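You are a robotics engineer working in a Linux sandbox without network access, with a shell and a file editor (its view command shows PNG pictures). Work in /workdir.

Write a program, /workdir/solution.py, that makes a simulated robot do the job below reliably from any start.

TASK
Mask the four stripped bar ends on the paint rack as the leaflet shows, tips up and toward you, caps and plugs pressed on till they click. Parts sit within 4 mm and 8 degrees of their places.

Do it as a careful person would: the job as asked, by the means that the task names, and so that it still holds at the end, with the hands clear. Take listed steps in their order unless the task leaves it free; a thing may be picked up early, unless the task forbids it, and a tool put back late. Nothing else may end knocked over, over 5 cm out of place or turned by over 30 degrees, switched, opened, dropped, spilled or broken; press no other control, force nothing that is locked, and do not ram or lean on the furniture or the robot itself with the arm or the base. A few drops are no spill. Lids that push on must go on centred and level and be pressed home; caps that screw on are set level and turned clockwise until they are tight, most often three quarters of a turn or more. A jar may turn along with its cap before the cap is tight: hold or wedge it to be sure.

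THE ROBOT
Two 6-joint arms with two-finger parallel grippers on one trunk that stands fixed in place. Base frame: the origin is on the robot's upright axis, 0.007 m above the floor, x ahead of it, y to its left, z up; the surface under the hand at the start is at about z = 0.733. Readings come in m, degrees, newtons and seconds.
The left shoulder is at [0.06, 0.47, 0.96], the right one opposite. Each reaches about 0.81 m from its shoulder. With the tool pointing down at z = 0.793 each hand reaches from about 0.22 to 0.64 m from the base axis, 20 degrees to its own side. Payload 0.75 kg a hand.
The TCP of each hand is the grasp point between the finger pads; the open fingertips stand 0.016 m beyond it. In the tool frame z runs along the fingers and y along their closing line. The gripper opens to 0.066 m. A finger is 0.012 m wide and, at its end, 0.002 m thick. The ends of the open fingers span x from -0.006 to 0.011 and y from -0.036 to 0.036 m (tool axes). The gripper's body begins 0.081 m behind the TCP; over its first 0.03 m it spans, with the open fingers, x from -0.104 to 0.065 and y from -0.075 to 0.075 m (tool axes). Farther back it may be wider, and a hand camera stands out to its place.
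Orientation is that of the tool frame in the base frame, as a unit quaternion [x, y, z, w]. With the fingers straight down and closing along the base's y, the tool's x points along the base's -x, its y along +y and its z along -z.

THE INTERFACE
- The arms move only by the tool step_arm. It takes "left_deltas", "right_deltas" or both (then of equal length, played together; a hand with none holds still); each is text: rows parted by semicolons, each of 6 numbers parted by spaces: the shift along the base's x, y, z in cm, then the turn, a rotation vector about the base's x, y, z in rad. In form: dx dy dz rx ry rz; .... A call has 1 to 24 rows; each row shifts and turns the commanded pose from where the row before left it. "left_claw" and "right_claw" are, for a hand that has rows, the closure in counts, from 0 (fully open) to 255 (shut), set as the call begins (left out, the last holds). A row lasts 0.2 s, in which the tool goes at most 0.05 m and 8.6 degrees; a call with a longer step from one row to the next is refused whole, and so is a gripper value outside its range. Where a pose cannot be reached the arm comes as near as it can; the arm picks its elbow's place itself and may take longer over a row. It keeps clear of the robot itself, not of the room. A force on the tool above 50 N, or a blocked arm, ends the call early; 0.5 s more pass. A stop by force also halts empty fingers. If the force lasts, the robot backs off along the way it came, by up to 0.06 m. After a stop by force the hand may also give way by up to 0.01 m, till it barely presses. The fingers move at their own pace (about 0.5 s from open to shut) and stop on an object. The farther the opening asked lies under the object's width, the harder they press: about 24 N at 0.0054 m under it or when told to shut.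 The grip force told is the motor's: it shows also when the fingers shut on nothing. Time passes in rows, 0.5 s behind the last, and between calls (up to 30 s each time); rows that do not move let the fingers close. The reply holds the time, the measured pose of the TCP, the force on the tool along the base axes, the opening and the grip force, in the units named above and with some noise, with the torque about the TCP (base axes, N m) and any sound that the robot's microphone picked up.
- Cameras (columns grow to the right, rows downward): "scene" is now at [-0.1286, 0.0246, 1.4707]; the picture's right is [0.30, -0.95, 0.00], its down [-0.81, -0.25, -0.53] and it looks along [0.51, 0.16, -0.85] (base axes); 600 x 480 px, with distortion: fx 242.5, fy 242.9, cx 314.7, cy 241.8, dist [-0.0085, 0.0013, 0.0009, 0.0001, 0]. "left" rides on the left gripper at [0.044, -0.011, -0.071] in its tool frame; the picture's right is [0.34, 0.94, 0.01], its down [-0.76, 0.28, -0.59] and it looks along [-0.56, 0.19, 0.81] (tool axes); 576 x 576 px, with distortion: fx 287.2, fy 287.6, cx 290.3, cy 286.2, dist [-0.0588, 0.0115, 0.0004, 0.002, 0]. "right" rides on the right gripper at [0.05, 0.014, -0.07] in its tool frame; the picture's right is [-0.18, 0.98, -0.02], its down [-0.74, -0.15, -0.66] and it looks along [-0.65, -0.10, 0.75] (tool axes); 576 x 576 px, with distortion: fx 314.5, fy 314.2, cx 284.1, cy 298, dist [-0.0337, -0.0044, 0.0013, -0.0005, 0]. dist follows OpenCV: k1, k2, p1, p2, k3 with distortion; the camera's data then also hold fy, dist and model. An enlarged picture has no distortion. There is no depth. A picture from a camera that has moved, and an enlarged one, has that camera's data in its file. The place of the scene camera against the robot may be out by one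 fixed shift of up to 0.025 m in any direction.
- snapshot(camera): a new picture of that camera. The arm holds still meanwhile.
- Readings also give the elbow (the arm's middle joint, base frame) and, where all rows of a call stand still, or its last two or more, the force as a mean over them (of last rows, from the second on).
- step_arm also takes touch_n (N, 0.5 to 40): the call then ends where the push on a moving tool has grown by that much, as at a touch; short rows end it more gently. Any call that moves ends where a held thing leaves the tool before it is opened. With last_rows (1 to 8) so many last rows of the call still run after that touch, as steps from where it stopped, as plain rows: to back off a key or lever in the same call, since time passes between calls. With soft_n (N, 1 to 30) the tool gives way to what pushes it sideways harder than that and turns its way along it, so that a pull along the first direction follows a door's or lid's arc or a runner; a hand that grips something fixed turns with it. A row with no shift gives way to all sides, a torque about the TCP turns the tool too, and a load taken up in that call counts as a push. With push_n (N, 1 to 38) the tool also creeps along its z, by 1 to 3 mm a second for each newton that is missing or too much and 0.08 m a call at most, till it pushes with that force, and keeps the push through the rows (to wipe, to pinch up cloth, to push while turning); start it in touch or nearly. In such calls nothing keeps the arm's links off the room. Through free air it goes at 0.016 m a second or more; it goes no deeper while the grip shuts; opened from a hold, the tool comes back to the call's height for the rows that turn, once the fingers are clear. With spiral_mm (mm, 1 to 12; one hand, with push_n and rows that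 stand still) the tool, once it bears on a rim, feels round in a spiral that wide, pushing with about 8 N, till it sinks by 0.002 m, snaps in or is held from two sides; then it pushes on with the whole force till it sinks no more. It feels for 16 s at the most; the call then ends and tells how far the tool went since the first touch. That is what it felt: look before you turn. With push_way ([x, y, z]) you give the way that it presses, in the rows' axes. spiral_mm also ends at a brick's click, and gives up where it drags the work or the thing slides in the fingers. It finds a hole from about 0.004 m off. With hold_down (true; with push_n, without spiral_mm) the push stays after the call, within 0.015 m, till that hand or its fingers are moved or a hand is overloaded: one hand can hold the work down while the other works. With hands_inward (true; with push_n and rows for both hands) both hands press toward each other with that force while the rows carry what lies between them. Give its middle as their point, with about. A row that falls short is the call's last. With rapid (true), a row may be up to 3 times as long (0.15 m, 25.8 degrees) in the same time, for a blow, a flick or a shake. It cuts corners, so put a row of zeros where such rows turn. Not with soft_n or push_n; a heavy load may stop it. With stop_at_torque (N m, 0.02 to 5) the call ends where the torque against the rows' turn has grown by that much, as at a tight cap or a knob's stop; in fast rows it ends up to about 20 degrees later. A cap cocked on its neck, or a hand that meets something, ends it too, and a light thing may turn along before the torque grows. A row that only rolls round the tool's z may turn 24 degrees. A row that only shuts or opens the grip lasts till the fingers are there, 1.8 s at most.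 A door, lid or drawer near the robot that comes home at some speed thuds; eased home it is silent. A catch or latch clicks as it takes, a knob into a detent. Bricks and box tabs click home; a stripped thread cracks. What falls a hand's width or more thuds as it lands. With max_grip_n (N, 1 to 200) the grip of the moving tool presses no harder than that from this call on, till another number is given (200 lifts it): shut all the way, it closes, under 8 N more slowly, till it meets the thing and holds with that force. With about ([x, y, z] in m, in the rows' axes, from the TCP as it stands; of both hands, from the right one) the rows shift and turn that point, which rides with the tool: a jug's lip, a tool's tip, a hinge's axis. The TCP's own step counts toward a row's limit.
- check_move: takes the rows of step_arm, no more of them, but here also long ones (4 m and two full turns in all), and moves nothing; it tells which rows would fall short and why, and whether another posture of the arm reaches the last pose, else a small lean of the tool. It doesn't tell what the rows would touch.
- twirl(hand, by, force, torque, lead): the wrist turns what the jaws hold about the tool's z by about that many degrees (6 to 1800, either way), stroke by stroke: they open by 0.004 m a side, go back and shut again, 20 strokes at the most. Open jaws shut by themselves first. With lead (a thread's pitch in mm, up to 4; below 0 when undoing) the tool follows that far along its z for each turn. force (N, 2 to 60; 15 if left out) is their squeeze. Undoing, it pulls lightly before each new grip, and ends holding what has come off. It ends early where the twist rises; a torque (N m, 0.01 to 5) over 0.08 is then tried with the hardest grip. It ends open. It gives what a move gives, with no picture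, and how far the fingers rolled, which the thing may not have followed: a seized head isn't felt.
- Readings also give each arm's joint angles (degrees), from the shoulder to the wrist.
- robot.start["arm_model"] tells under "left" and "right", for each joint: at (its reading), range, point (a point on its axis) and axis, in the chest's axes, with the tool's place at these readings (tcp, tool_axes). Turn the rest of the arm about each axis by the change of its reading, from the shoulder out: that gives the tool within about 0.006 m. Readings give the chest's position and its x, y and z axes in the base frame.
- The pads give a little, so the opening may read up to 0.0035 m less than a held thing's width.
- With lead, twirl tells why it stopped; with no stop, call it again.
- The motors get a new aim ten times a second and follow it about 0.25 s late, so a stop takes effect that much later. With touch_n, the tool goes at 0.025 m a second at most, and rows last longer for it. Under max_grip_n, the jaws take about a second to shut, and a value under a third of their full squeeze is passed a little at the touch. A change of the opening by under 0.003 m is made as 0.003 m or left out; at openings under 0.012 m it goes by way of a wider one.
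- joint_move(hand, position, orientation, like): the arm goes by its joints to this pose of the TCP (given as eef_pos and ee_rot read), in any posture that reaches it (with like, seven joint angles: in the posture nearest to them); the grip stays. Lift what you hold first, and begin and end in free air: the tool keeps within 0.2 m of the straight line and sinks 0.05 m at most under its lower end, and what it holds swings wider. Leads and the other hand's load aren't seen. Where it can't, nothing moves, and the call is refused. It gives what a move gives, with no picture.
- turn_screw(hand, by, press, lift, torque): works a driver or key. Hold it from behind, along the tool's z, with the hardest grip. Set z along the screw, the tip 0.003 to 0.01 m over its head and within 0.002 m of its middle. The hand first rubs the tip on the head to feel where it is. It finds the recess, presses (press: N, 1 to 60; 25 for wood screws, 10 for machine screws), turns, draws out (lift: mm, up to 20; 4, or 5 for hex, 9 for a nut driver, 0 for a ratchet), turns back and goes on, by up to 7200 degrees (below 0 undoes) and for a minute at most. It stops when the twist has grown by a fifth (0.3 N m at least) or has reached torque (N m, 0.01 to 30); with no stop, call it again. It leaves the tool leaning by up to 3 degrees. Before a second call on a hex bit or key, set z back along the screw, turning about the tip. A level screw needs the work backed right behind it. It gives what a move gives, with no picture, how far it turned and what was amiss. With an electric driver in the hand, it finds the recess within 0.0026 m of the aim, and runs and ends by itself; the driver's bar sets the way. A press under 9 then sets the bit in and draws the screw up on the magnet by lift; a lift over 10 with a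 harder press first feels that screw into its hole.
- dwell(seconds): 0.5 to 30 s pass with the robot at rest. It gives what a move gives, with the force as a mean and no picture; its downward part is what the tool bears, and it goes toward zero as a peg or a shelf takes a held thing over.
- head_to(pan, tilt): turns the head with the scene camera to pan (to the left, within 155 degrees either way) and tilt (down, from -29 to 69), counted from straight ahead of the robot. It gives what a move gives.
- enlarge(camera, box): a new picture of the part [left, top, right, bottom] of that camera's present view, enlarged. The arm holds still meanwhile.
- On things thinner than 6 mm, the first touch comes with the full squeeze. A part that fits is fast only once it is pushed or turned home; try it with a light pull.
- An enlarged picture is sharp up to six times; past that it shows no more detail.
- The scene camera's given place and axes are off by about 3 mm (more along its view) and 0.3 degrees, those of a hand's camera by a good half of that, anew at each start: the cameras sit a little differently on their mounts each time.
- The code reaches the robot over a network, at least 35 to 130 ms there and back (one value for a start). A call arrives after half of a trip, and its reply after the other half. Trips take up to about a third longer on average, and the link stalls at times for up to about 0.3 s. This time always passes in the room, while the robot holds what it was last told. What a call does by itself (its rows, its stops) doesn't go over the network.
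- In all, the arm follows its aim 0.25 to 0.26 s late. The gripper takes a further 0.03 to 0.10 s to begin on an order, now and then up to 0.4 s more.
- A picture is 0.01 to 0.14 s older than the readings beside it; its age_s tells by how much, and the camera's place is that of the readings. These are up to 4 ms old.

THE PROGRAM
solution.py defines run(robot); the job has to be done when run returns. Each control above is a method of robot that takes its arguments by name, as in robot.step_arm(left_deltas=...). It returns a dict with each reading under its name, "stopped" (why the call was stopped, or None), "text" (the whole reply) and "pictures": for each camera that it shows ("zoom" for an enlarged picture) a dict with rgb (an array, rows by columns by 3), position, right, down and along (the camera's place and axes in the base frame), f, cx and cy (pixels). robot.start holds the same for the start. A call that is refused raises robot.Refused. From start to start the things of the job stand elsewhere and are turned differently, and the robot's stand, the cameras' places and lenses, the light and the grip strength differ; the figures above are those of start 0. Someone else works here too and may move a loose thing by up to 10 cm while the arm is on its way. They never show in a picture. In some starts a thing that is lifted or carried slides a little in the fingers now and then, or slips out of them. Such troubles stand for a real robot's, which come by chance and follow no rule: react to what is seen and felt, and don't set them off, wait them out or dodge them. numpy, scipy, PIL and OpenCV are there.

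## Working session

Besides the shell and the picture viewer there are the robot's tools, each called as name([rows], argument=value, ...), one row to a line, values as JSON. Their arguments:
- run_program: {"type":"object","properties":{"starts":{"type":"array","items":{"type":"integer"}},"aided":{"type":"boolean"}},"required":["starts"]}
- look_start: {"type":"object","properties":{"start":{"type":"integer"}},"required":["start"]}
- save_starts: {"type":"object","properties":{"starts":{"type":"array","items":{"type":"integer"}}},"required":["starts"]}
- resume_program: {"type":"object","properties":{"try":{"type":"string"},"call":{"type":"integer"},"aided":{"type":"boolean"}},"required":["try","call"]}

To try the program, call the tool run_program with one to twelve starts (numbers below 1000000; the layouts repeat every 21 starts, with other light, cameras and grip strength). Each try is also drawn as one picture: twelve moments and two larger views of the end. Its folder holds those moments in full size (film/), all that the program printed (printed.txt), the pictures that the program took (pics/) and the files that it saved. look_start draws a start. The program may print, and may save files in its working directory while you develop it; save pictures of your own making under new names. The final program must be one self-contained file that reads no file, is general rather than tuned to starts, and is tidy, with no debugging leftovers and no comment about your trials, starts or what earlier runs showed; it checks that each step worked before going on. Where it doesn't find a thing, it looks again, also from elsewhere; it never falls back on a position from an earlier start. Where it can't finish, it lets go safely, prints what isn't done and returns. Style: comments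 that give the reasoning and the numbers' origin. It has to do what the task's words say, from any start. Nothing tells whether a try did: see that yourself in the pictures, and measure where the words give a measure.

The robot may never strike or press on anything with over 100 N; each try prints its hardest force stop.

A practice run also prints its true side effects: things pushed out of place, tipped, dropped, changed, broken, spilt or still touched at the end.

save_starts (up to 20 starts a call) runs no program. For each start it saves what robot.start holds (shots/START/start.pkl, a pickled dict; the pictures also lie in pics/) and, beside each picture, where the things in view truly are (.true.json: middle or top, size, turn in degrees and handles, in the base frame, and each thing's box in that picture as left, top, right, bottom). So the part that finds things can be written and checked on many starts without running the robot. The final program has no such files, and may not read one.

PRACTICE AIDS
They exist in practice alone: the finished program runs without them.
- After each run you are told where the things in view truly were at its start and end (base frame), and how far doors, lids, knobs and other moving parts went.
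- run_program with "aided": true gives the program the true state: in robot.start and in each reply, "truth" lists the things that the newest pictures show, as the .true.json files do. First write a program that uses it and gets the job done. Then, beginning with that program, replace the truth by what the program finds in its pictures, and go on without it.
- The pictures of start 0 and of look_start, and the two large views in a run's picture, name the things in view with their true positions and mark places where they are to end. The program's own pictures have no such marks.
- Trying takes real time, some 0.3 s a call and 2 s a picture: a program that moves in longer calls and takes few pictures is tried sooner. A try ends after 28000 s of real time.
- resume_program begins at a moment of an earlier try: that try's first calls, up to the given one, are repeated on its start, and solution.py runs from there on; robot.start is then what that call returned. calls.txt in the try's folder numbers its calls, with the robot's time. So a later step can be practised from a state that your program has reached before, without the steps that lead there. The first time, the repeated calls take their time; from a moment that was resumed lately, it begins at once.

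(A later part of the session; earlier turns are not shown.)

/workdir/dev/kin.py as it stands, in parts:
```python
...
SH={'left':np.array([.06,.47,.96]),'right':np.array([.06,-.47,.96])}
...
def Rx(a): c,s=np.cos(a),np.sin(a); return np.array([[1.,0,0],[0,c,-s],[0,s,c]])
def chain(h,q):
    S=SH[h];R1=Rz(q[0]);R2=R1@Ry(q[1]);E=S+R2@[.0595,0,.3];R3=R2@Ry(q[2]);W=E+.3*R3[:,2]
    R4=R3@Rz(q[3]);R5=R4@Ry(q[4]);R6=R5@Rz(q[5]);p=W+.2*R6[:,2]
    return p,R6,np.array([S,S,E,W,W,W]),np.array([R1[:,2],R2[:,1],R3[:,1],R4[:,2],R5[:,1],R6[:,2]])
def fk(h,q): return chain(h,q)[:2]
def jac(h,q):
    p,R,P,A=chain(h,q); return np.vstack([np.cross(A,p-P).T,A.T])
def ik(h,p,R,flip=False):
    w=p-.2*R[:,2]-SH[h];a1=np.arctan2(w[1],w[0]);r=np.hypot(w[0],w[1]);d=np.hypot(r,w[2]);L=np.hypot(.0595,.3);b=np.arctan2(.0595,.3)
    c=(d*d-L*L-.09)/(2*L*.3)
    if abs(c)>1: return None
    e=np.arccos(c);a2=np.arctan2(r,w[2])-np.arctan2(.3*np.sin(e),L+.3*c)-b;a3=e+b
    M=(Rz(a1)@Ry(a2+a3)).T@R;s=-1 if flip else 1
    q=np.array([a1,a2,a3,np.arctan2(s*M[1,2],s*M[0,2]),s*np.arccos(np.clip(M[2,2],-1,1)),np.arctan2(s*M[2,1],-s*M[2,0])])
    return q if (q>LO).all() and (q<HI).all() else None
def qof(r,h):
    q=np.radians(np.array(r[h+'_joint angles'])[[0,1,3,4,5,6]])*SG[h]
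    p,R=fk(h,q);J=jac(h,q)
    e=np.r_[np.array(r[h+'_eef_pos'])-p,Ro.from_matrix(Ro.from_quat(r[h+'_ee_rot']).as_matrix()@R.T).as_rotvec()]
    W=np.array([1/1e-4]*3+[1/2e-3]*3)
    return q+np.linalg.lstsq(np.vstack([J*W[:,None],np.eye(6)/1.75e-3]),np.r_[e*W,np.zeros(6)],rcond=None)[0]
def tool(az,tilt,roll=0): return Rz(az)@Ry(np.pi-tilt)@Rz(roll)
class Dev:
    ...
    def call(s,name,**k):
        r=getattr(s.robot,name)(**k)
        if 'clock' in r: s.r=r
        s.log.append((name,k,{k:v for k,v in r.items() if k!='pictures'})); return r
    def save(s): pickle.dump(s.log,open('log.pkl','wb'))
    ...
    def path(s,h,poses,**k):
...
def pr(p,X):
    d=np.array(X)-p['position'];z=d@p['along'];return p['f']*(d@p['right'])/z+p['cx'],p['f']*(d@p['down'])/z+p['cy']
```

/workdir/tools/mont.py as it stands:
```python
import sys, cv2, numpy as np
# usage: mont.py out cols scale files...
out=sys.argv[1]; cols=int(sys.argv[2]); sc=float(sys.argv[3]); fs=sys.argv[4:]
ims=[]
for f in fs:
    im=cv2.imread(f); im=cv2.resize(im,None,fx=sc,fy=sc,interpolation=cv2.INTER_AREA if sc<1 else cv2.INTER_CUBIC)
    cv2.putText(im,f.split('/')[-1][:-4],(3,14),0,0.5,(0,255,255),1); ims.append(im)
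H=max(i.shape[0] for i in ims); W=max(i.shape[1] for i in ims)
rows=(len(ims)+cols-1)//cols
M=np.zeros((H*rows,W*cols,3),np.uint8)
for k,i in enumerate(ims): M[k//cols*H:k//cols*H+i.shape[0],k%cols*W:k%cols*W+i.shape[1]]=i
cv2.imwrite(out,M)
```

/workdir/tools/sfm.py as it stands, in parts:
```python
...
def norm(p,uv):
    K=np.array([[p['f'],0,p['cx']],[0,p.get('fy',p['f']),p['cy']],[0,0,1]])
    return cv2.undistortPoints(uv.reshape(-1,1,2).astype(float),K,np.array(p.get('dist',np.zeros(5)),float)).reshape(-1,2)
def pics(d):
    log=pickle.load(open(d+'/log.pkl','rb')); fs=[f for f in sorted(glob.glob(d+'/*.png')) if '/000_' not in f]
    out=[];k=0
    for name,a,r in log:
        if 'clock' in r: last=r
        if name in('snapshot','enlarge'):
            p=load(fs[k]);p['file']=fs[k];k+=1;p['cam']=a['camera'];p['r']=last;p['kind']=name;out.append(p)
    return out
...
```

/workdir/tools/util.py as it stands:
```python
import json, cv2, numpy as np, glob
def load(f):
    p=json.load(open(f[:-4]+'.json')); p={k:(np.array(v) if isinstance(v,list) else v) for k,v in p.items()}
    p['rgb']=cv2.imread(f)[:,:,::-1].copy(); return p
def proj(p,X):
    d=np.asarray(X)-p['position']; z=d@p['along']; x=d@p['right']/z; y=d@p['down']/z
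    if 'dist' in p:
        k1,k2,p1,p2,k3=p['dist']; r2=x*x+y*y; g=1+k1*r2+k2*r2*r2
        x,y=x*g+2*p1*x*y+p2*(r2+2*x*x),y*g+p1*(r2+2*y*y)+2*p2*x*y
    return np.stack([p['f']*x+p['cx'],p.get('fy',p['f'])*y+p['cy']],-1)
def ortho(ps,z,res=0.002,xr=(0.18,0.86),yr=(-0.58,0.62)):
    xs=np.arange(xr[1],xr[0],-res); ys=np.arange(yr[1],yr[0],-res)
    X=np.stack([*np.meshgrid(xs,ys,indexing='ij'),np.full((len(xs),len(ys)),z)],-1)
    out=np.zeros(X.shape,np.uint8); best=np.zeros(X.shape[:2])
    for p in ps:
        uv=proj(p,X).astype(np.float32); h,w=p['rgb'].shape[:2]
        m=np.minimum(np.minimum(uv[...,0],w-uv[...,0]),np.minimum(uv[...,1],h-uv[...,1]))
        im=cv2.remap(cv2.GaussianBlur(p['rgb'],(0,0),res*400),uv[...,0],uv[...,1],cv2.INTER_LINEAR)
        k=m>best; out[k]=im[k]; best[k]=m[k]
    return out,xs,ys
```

```bash
cd /workdir
cat > dev/ctl.py <<'EOF'
OFF4={'left':np.radians([-0.67,0.03,-0.24,2.5,0.54,-1.78]),'right':np.radians([0.5,-0.12,-0.12,-0.91,-0.4,-0.78])}
class Arm:
    def __init__(s,D,h): s.D=D;s.h=h;s.off=OFF4[h];s.e=np.zeros(6)
    @property
    def q(s): return qof(s.D.r,s.h)+s.off
    def pose(s): return fk(s.h,s.q)
    def band(s,q):
        r=np.hypot(*(chain(s.h,q)[2][3]-SH[s.h])[:2]);return np.radians([.15,.25+2.1*r,.42,.1,.2,.05])
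    def follow(s,qs,nz=1,claw=None,**k):
        q=q0=s.q;e=s.e.copy();p0,R0=fk(s.h,q-s.off+e);rows=[]
        for qn in qs:
            b=s.band(qn);e=np.clip(e+8*(qn-q),-b,b);q=qn;p,R=fk(s.h,q-s.off+e)
            n=int(max(np.linalg.norm(p-p0)/.049,Ro.from_matrix(R@R0.T).magnitude()/.148))+1
            for i in range(n,0,-1):
                d=np.round((p-p0)*100/i,2);v=np.round(Ro.from_matrix(R@R0.T).as_rotvec()/i,3);p0=p0+d/100;R0=Ro.from_rotvec(v).as_matrix()@R0
                rows.append(' '.join('%.3f'%x for x in np.r_[d,v]))
        rows+=['0 0 0 0 0 0']*nz
        if claw is not None: k[s.h+'_claw']=claw
        for i in range(0,len(rows),24):
            r=s.D.call('step_arm',**{s.h+'_deltas':';'.join(rows[i:i+24])},**k)
            if r['stopped']: s.e=e*.5;return r
        s.e=np.clip(e+q-s.q,-b,b);m=(s.q-q)*np.sign(e)>0;s.e[m]=(.7*e+.3*s.e)[m]
        return r
    def goq(s,q,**k):
        q0=s.q;n=int(max(np.abs(q-q0)[:3].sum()*.6/.045,np.abs(q-q0).max()/.12))+1
        return s.follow([q0+(q-q0)*(i+1)/n for i in range(n)],**k)
    def line(s,p,R=None,step=.015,**k):
        p0,R0=s.pose();R=R0 if R is None else R;v=Ro.from_matrix(R@R0.T).as_rotvec();n=int(max(np.linalg.norm(p-p0)/step,np.linalg.norm(v)/.1))+1
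        return s.follow([ik(s.h,p0+(p-p0)*(i+1)/n,Ro.from_rotvec(v*(i+1)/n).as_matrix()@R0) for i in range(n)],**k)
    def fine(s,p,R,tol=(.0008,.0008,.0012),n=6):
        o=[]
        for i in range(n+1):
            p0,R0=s.pose();er=np.r_[p-p0,Ro.from_matrix(R@R0.T).as_rotvec()];o.append((er[:3]*1e3).round(1).tolist())
            w=1/np.r_[tol,[.012]*3]
            if np.abs(er*w).max()<1 or i==n: break
            J=jac(s.h,s.q)*w[:,None];dq=np.linalg.solve(J.T@J+np.diag([10,300 if np.abs(er*w).max()<5 else 10,20,10,10,10.])**2,J.T@(er*w))
            dq[np.abs(dq)<np.array([3e-4,1.5e-3,5e-4,0,0,0])]=0
            s.follow([s.q+dq])
        say('fine',o,np.degrees(er[3:]).round(1))
    def grip(s,w,**k): return s.D.call('step_arm',**{s.h+'_deltas':'0 0 0 0 0 0;0 0 0 0 0 0',s.h+'_claw':int(np.clip(255*(1-w/.066),0,255))},**k)
    def look(s,X,size):
        if not hasattr(s,'cam'):
            st=s.D.robot.start;p=st['pictures'][s.h];R=Ro.from_quat(st[s.h+'_ee_rot']).as_matrix();s.cam=dict(p,position=R.T@(p['position']-st[s.h+'_eef_pos']),**{k:R.T@p[k] for k in('right','down','along')})
        p,R=s.pose();x=R.T@(X-p);u,v=pr(s.cam,x);w=min(280,max(48,s.cam['f']*size/2/((x-s.cam['position'])@s.cam['along'])));u,v=np.clip([u,v],w,575-w)
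        return s.D.call('enlarge',camera=s.h,box=[int(u-w),int(v-w),int(u+w),int(v+w)])
def say(*a): print(*a,file=open('say.txt','a'))
EOF
cat dev/kin.py dev/ctl.py - > solution.py <<'EOF'
def run(robot):
    D=Dev(robot);L=Arm(D,'left');A=Arm(D,'right')
    try: go(D,L,A)
    finally: D.save()
def go(D,L,A):
    L.goq(ik('left',np.array([.3,.3,1.05]),tool(0,0)))
    zt=.7412
    for name,X,az,w,c in(('collar',[.438,-.229,zt+.018],.6,.05,.014),('cap',[.314,-.299,zt+.020],.6,.05,.012),('spindle',[.427,-.416,zt+.062],.2,.045,.027),('plug',[.338,.002,zt+.039],-.36,.035,.02),('bar',[.492,-.294,zt+.019],0,.04,.005)):
        X=np.array(X);R=tool(az,0);X=X-.002*R[:,0];say(name)
        A.goq(ik('right',np.r_[X[:2],.88],R));A.grip(w);A.line(X+[0,0,.04],R);A.look(X-[0,0,c],.09);A.fine(X+[0,0,.04],R,(.001,.001,.004));A.line(X,R,.008);A.fine(X,R)
        A.look(X-[0,0,c],.09);r=A.grip(0);say(r['right_grip_width'],r['right_gripper_force']);A.line(np.r_[X[:2],.9],R);A.look(A.pose()[0]-[0,0,c],.09)
        Y=np.array([.40,-.03,.95]);R=tool(0,0);A.goq(ik('right',Y,R));Y=A.pose()[0]-[0,0,c]
        dist=.07 if name!='bar' else .12;sz={'spindle':.1,'bar':.17}.get(name,.05)
        for t in(.95,1.35):
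            RL=tool(-1.57,t);d=RL@np.array([-.53,0,.85]);L.goq(ik('left',Y-dist*d,RL),nz=2);L.look(Y,sz)
        A.line(A.pose()[0],Rx(.8)@R,nz=2);p,R2=A.pose();L.look(p+R2[:,2]*c,sz);A.line(p,R)
        if name=='bar':
            A.line(A.pose()[0],Rx(1.2)@R,nz=2);p,R2=A.pose();L.look(p+R2[:,2]*c,sz);A.line(p,R)
        L.goq(ik('left',np.array([.36,.2,1.0]),tool(-1.3,.95)))
        R=tool(az,0);A.goq(ik('right',np.r_[X[:2],.88],R));A.line(X+[0,0,.02],R);A.fine(X+[0,0,.02],R);A.line(X+[0,0,.001],R,.005);A.grip(w);A.line(np.r_[X[:2],.9],R)
    L.goq(ik('left',np.array([.3,.3,1.05]),tool(0,0)))
    for X,t in(([.47,-.2,.85],.5),([.54,-.2,.83],.6),([.56,-.1,.82],.7)):
        A.goq(ik('right',np.array(X)+[0,0,.05],tool(.4,t)));A.line(np.array(X),tool(.4,t),nz=2,claw=0);D.call('snapshot',camera='right');A.look(np.array([.59,-.15,.77]) if t<.7 else np.array([.615,-.08,.77]),.15)
EOF
```

```text
(no output)
```

run_program(starts=[4])

```text
start 4: the program ran to its end; ended at 319 s after 176 calls; force stops 0; side effects: mk spindle on the floor; picture: runs/009_start4/film.png
truly, at the start (base frame, m): wooden spindle middle [0.466, 0.162, 0.776], turned -73.0 degrees; masking collar middle [0.412, -0.039, 0.746], turned -91.0 degrees; stripped bar end middle [0.576, 0.122, 0.762], turned 152.0 degrees; wooden spindle middle [0.402, 0.171, 0.776], turned 76.0 degrees; masking collar middle [0.48, -0.042, 0.746], turned -133.0 degrees; stripped bar end middle [0.563, 0.028, 0.762], turned 155.0 degrees; wooden spindle middle [0.427, -0.416, 0.776], turned -24.0 degrees; masking collar middle [0.438, -0.229, 0.746], turned 1.0 degrees; stripped bar end middle [0.492, -0.294, 0.762], turned 180.0 degrees; wooden spindle middle [0.426, -0.184, 0.776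], turned 21.0 degrees; masking collar middle [0.407, -0.143, 0.746], turned -55.0 degrees; stripped bar end middle [0.472, -0.375, 0.762], turned 166.0 degrees; masking cap middle [0.472, -0.118, 0.749], turned 96.0 degrees; masking plug middle [0.354, 0.044, 0.759], turned 128.0 degrees; masking cap middle [0.314, -0.299, 0.749], turned 33.0 degrees; masking plug middle [0.338, 0.002, 0.759], turned -89.0 degrees
truly, at the end (base frame, m): wooden spindle middle [0.466, 0.162, 0.776], turned -73.0 degrees; masking collar middle [0.412, -0.039, 0.746], turned -91.0 degrees; stripped bar end middle [0.576, 0.122, 0.762], turned 152.0 degrees; wooden spindle middle [0.402, 0.171, 0.776], turned 76.0 degrees; masking collar middle [0.48, -0.042, 0.746], turned -133.0 degrees; stripped bar end middle [0.563, 0.028, 0.762], turned 155.0 degrees; wooden spindle middle [0.429, -0.416, 0.776], turned -22.0 degrees; masking collar middle [0.438, -0.23, 0.746], turned -1.0 degrees; stripped bar end middle [0.493, -0.295, 0.762], turned 179.0 degrees; wooden spindle middle [0.266, -0.148, 0.015], turned 90.0 degrees; masking collar middle [0.407, -0.143, 0.746], turned -55.0 degrees; stripped bar end middle [0.472, -0.375, 0.762], turned 166.0 degrees; masking cap middle [0.472, -0.118, 0.749], turned 96.0 degrees; masking plug middle [0.353, 0.044, 0.759], turned 128.0 degrees; masking cap middle [0.314, -0.299, 0.749], turned 33.0 degrees; masking plug middle [0.337, 0.002, 0.759], turned -89.0 degrees
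```

```bash
cd /workdir; d=$(ls -d runs/* | tail -1); cat $d/say.txt; cp -r $d/pics data/geo4; cp $d/log.pkl data/geo4; python3 tools/mont.py tmp/a.png 6 0.44 $(ls data/geo4/*zoom.png)
```

```text
collar
fine [[1.3, 0.9, 1.0], [1.7, 1.2, 1.9], [1.3, 0.7, 0.8], [0.2, 0.0, -1.1]] [ 0.1  0.  -0. ]
fine [[-2.1, -0.5, -3.7], [0.1, -0.4, -0.8]] [-0.2  0.3 -0.3]
0.0163 28.6
fine [[3.9, 1.8, -1.3], [0.1, -0.0, 0.5]] [-0.2  0.5  0.1]
cap
fine [[2.3, 0.9, -1.7], [0.5, 1.3, -1.6], [-0.2, 0.4, -1.7]] [-0.1  0.1  0.2]
fine [[1.0, -1.6, -1.5], [-0.5, 0.2, 0.5]] [-0.3  0.5  0.4]
0.027 27.4
fine [[2.8, 1.3, -4.3], [2.0, 1.5, -0.9], [0.8, -0.1, 1.0], [0.0, 1.8, 0.4], [-1.2, -0.7, -1.7], [-1.2, -1.1, -1.0], [1.6, 0.6, 0.2]] [-0.1 -0.   0. ]
spindle
fine [[2.0, 0.8, -0.3], [1.9, 0.6, 0.1], [-1.5, 0.2, -1.8], [0.6, -0.1, -0.0]] [-0.   0.1 -0. ]
fine [[-0.9, 0.9, -0.2], [0.8, -0.2, 0.8]] [-0.  -0.1 -0. ]
0.0198 28.8
fine [[2.9, 0.5, -2.0], [0.4, 1.3, -0.4], [1.6, -0.6, 1.5], [-1.0, 0.5, -1.6], [-0.7, -0.1, -0.3]] [-0.2  0.6  0.1]
plug
fine [[1.8, 0.8, 0.6], [-1.1, 0.7, 2.4], [0.0, -0.6, 2.0]] [ 0.1 -0.  -0. ]
fine [[0.2, 1.3, -0.3], [0.5, 0.5, 1.5], [1.1, 0.9, 1.4], [-0.5, 0.6, -0.1]] [0.1 0.3 0.1]
0.0194 29.7
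fine [[2.3, 5.2, 2.8], [0.4, 1.1, 1.9], [0.8, 0.1, 1.0]] [ 0.3 -0.4 -0.2]
bar
fine [[4.9, 1.0, 0.2], [1.7, 1.3, 0.4], [0.2, -1.2, -0.9], [-0.7, 0.2, -2.0]] [-0.   0.3  0.2]
fine [[-0.0, 0.2, 0.6]] [-0.1  0.   0.1]
0.0198 29.4
fine [[2.8, 0.4, -0.3], [-0.2, -0.5, 0.0], [-0.6, 0.7, 0.0], [2.4, 0.7, 0.1], [0.9, 0.5, -0.3], [0.9, 0.8, -1.2], [-0.8, -0.7, -1.5]] [-0.4  0.9 -0.1]
```

View /workdir/tmp/a.png

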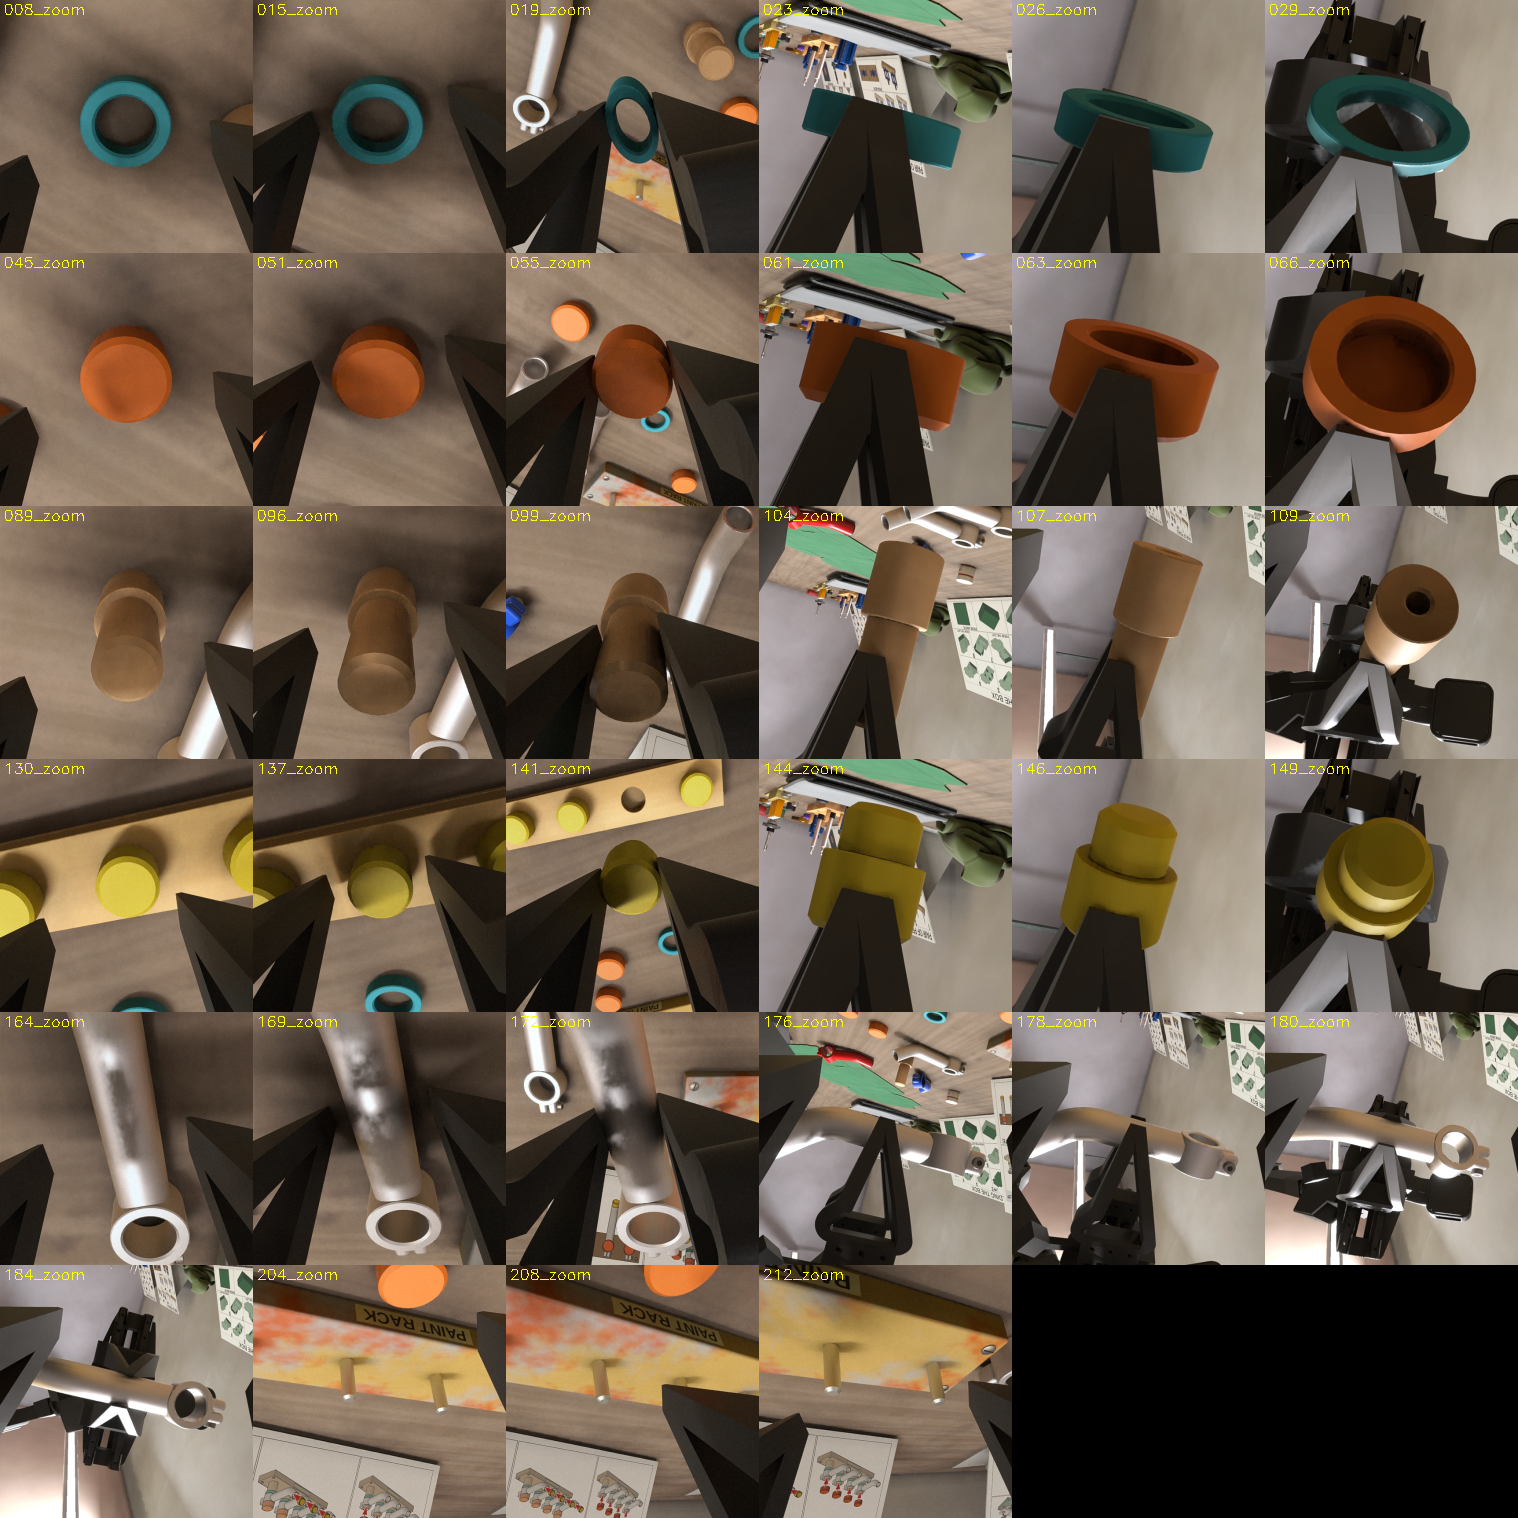

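```bash
cd /workdir
python3 tools/mont.py tmp/a.png 3 0.9 data/geo4/{104,109,144,029,178,184}_zoom.png; python3 - <<'EOF'
import json,numpy as np
S=[]
for s in range(20):
    t={x['name']:x for x in json.load(open(f'/workdir/shots/{s}/pics/000_scene.true.json'))['things']}
    z=t['wooden spindle']['foot_top_z'][0]
    S.append(sum([t[k]['size'][1:] for k in('wooden spindle','masking collar','masking cap','masking plug')],[])+t['stripped bar end']['size']+[t['stripped bar end']['centre'][2]-z,t['masking plug']['foot_top_z'][1]-z])
S=np.array(S);k=(S[:,[1,8,10]].sum(1));k/=k.mean();print((S/k[:,None]).mean(0).round(4),k.round(3))
EOF
```

```text
[0.0274 0.0707 0.0325 0.0087 0.0325 0.0157 0.0219 0.0265 0.0879 0.0325
 0.1296 0.0207 0.0314] [1.044 0.958 0.947 0.954 0.992 0.958 1.062 1.013 1.044 1.003 0.978 0.951
 1.076 1.027 1.003 0.951 0.978 0.992 1.048 1.02 ]
```

View /workdir/tmp/a.png

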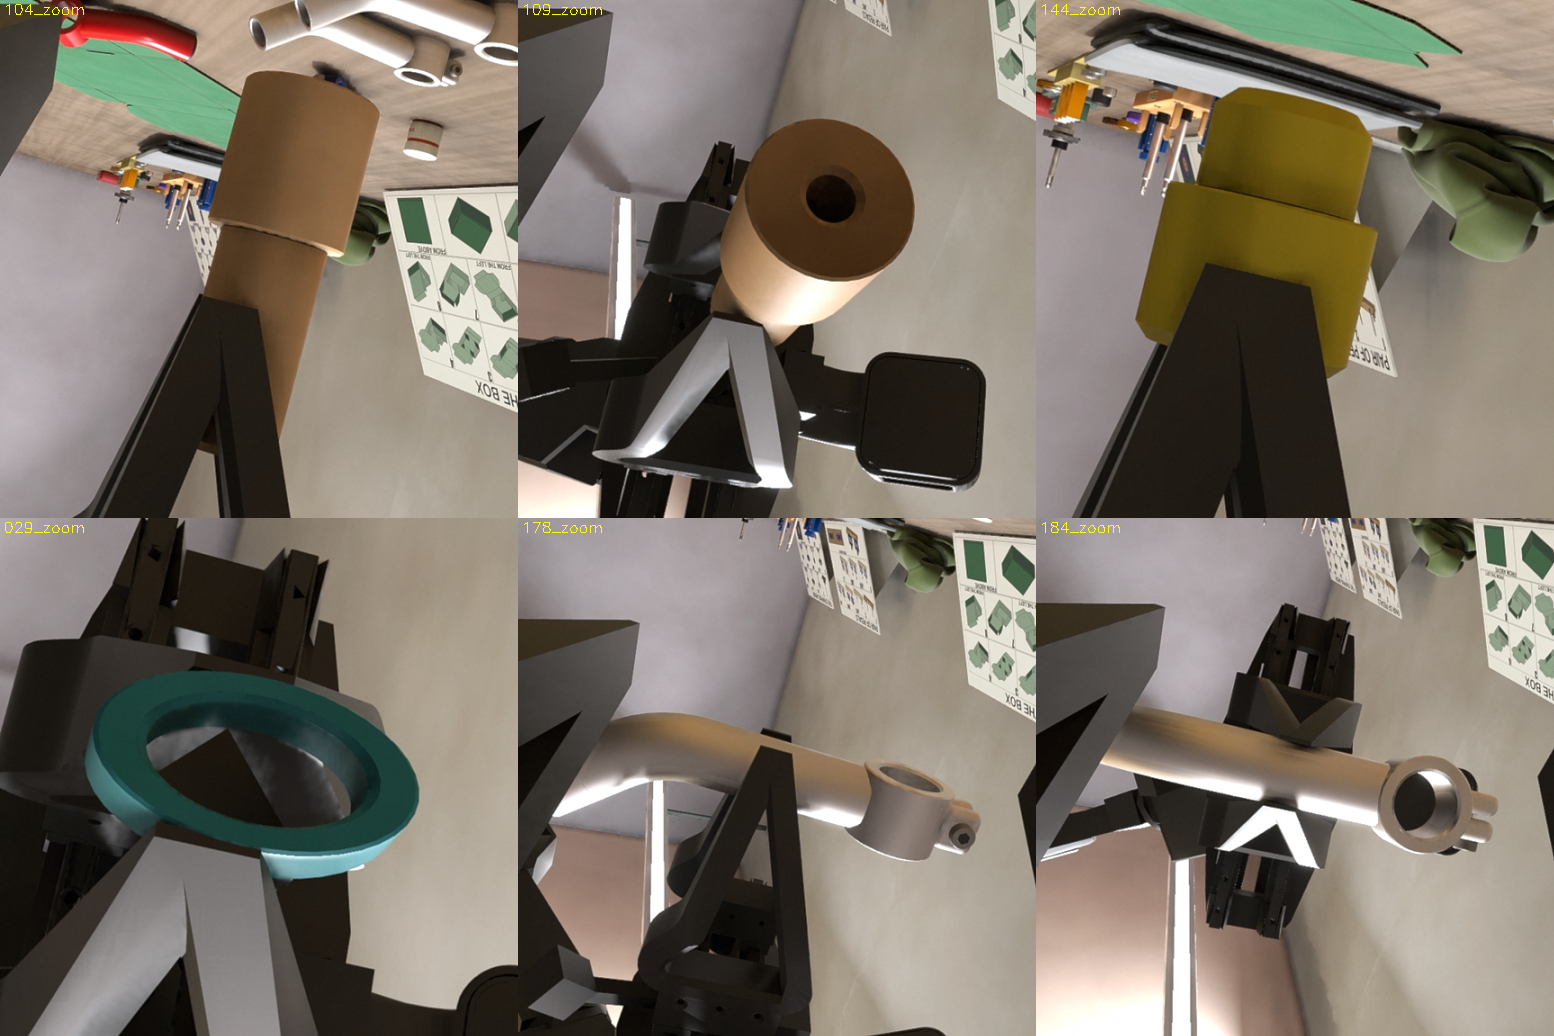

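```bash
cd /workdir; cat > tools/rect.py <<'EOF'
import sys; sys.path[:0]=['tools','dev']
from sfm import *
OFF={'left':np.radians([-0.67,0.03,-0.24,2.5,0.54,-1.78]),'right':np.radians([0.5,-0.12,-0.12,-0.91,-0.4,-0.78])}
CM={'left':([-.67,1.28,-1.35],[.06,.06,-.01]),'right':([-2.23,.41,-.84],[.18,-.06,-.01])}
def truecam(p):
    h=p['cam'];q=dict(p)
    if h=='scene':
        D=pickle.load(open('data/cal4/sfm.pkl','rb'));Rg=Ro.from_rotvec(np.radians([.39,-1.27,.55])).as_matrix();c0=np.array([.45,0,.9])
        q['position']=c0+np.array([0,1.58,3.81])/1e3+(1-.00074)*Rg@(D['C'][0]-c0);M=Rg@D['R'][0]
        q['right'],q['down'],q['along']=M.T;return q
    j=qof(p['r'],h);p0,R0=fk(h,j);p1,R1=fk(h,j+OFF[h])
    q['position']=p1+R1@(R0.T@(p['position']-p0)+np.array(CM[h][0])/1e3)
    for k in('right','down','along'): q[k]=R1@Ro.from_rotvec(np.radians(CM[h][1])).as_matrix()@R0.T@p[k]
    return q
def tp(p,h): return fk(h,qof(p['r'],h)+OFF[h])
def rect(p,o,ex,ey,xr,yr,k=3,gam=.55,grid=10):
    xs=np.arange(xr[0],xr[1],1/k);ys=np.arange(yr[0],yr[1],1/k)
    X=o+(xs[None,:,None]*ex+ys[:,None,None]*ey)/1e3;uv=proj(p,X).astype(np.float32)
    im=cv2.remap((255*(p['rgb']/255.)**gam).astype(np.uint8),uv[...,0],uv[...,1],cv2.INTER_CUBIC);g=im.copy()
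    for x in range(xr[0],xr[1],grid): cv2.line(g,(int((x-xr[0])*k),0),(int((x-xr[0])*k),9999),(0,255,255) if x%(5*grid) else (255,255,0))
    for y in range(yr[0],yr[1],grid): cv2.line(g,(0,int((y-yr[0])*k)),(9999,int((y-yr[0])*k)),(0,255,255) if y%(5*grid) else (255,255,0))
    im=cv2.addWeighted(im,.7,g,.3,0)
    for x in range(xr[0],xr[1],2*grid): cv2.putText(im,str(x),(int((x-xr[0])*k)+1,10),0,.35,(255,255,255))
    for y in range(yr[0],yr[1],2*grid): cv2.putText(im,str(y),(1,int((y-yr[0])*k)-2),0,.35,(255,255,255))
    return im
EOF
cat > /tmp/e.py <<'EOF'
import sys; sys.path[:0]=['tools']
from rect import *
P={p['file'][-12:-9]:truecam(p) for p in pics('data/cal4') if p['kind']=='enlarge'}
ims=[]
for n,ax,o in(('150',1,0),('152',1,0),('158',0,-.045),('160',0,0)):
    p=P[n];t,R=tp(p,'left');print(R.T@(p['position']-t),p['r']['left_grip_width'])
    ims.append(rect(p,t+R[:,1-ax]*o,R[:,2],R[:,ax],(-220,40),(-90,90) if ax else (-120,80)))
cv2.imwrite('tmp/a.png',np.vstack([np.hstack(ims[:2]),np.hstack(ims[2:])])[:,:,::-1])
EOF
python3 /tmp/e.py
```

```text
[-0.68982241 -0.05198712 -0.01259462] 0.0661
[-0.69030564 -0.05335877 -0.01266194] 0.0224
[ 0.03634789 -0.69960526  0.00813488] 0.0661
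[-0.02646105  0.70353636  0.00905854] 0.0661
```

View /workdir/tmp/a.png

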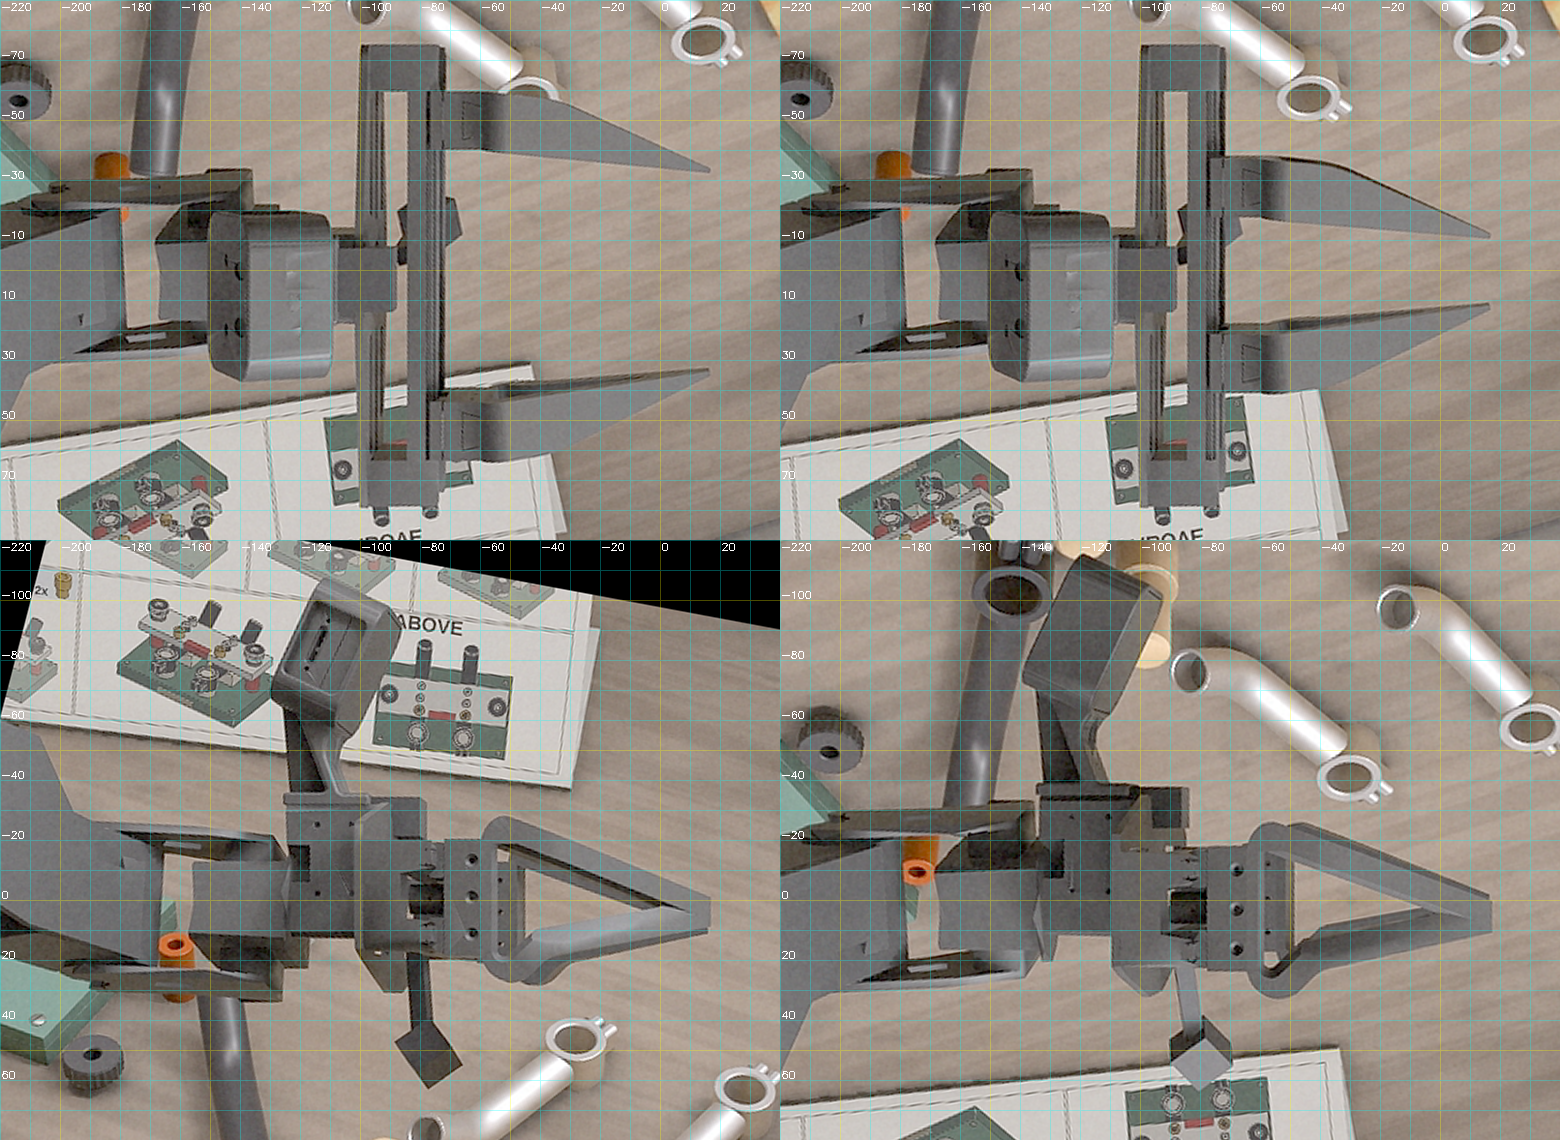

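```bash
cd /workdir; ls; ls dev tools data runs shots; nproc; free -m
```

```text
data
dev
pics
runs
shots
solution.py
start0
tmp
tools
data:
cal4
cal7
geo4
survey0
survey1
survey2
survey3
survey4
survey5
survey6
survey7
survey8
survey9

dev:
ctl.py
kin.py

runs:
003_start0
004_start21
005_start0
005_start1
005_start2
005_start3
005_start4
005_start5
005_start6
005_start7
005_start8
005_start9
006_start4
006_start7
007_start4
008_start4
009_start4

shots:
0
1
10
11
12
13
14
15
16
17
18
19
2
3
4
5
6
7
8
9

tools:
boxfit.py
errfit.py
mont.py
rect.py
sfm.py
util.py
2
               total        used        free      shared  buff/cache   available
Mem:            3983         302        3494          13         408        3681
Swap:              0           0           0
```

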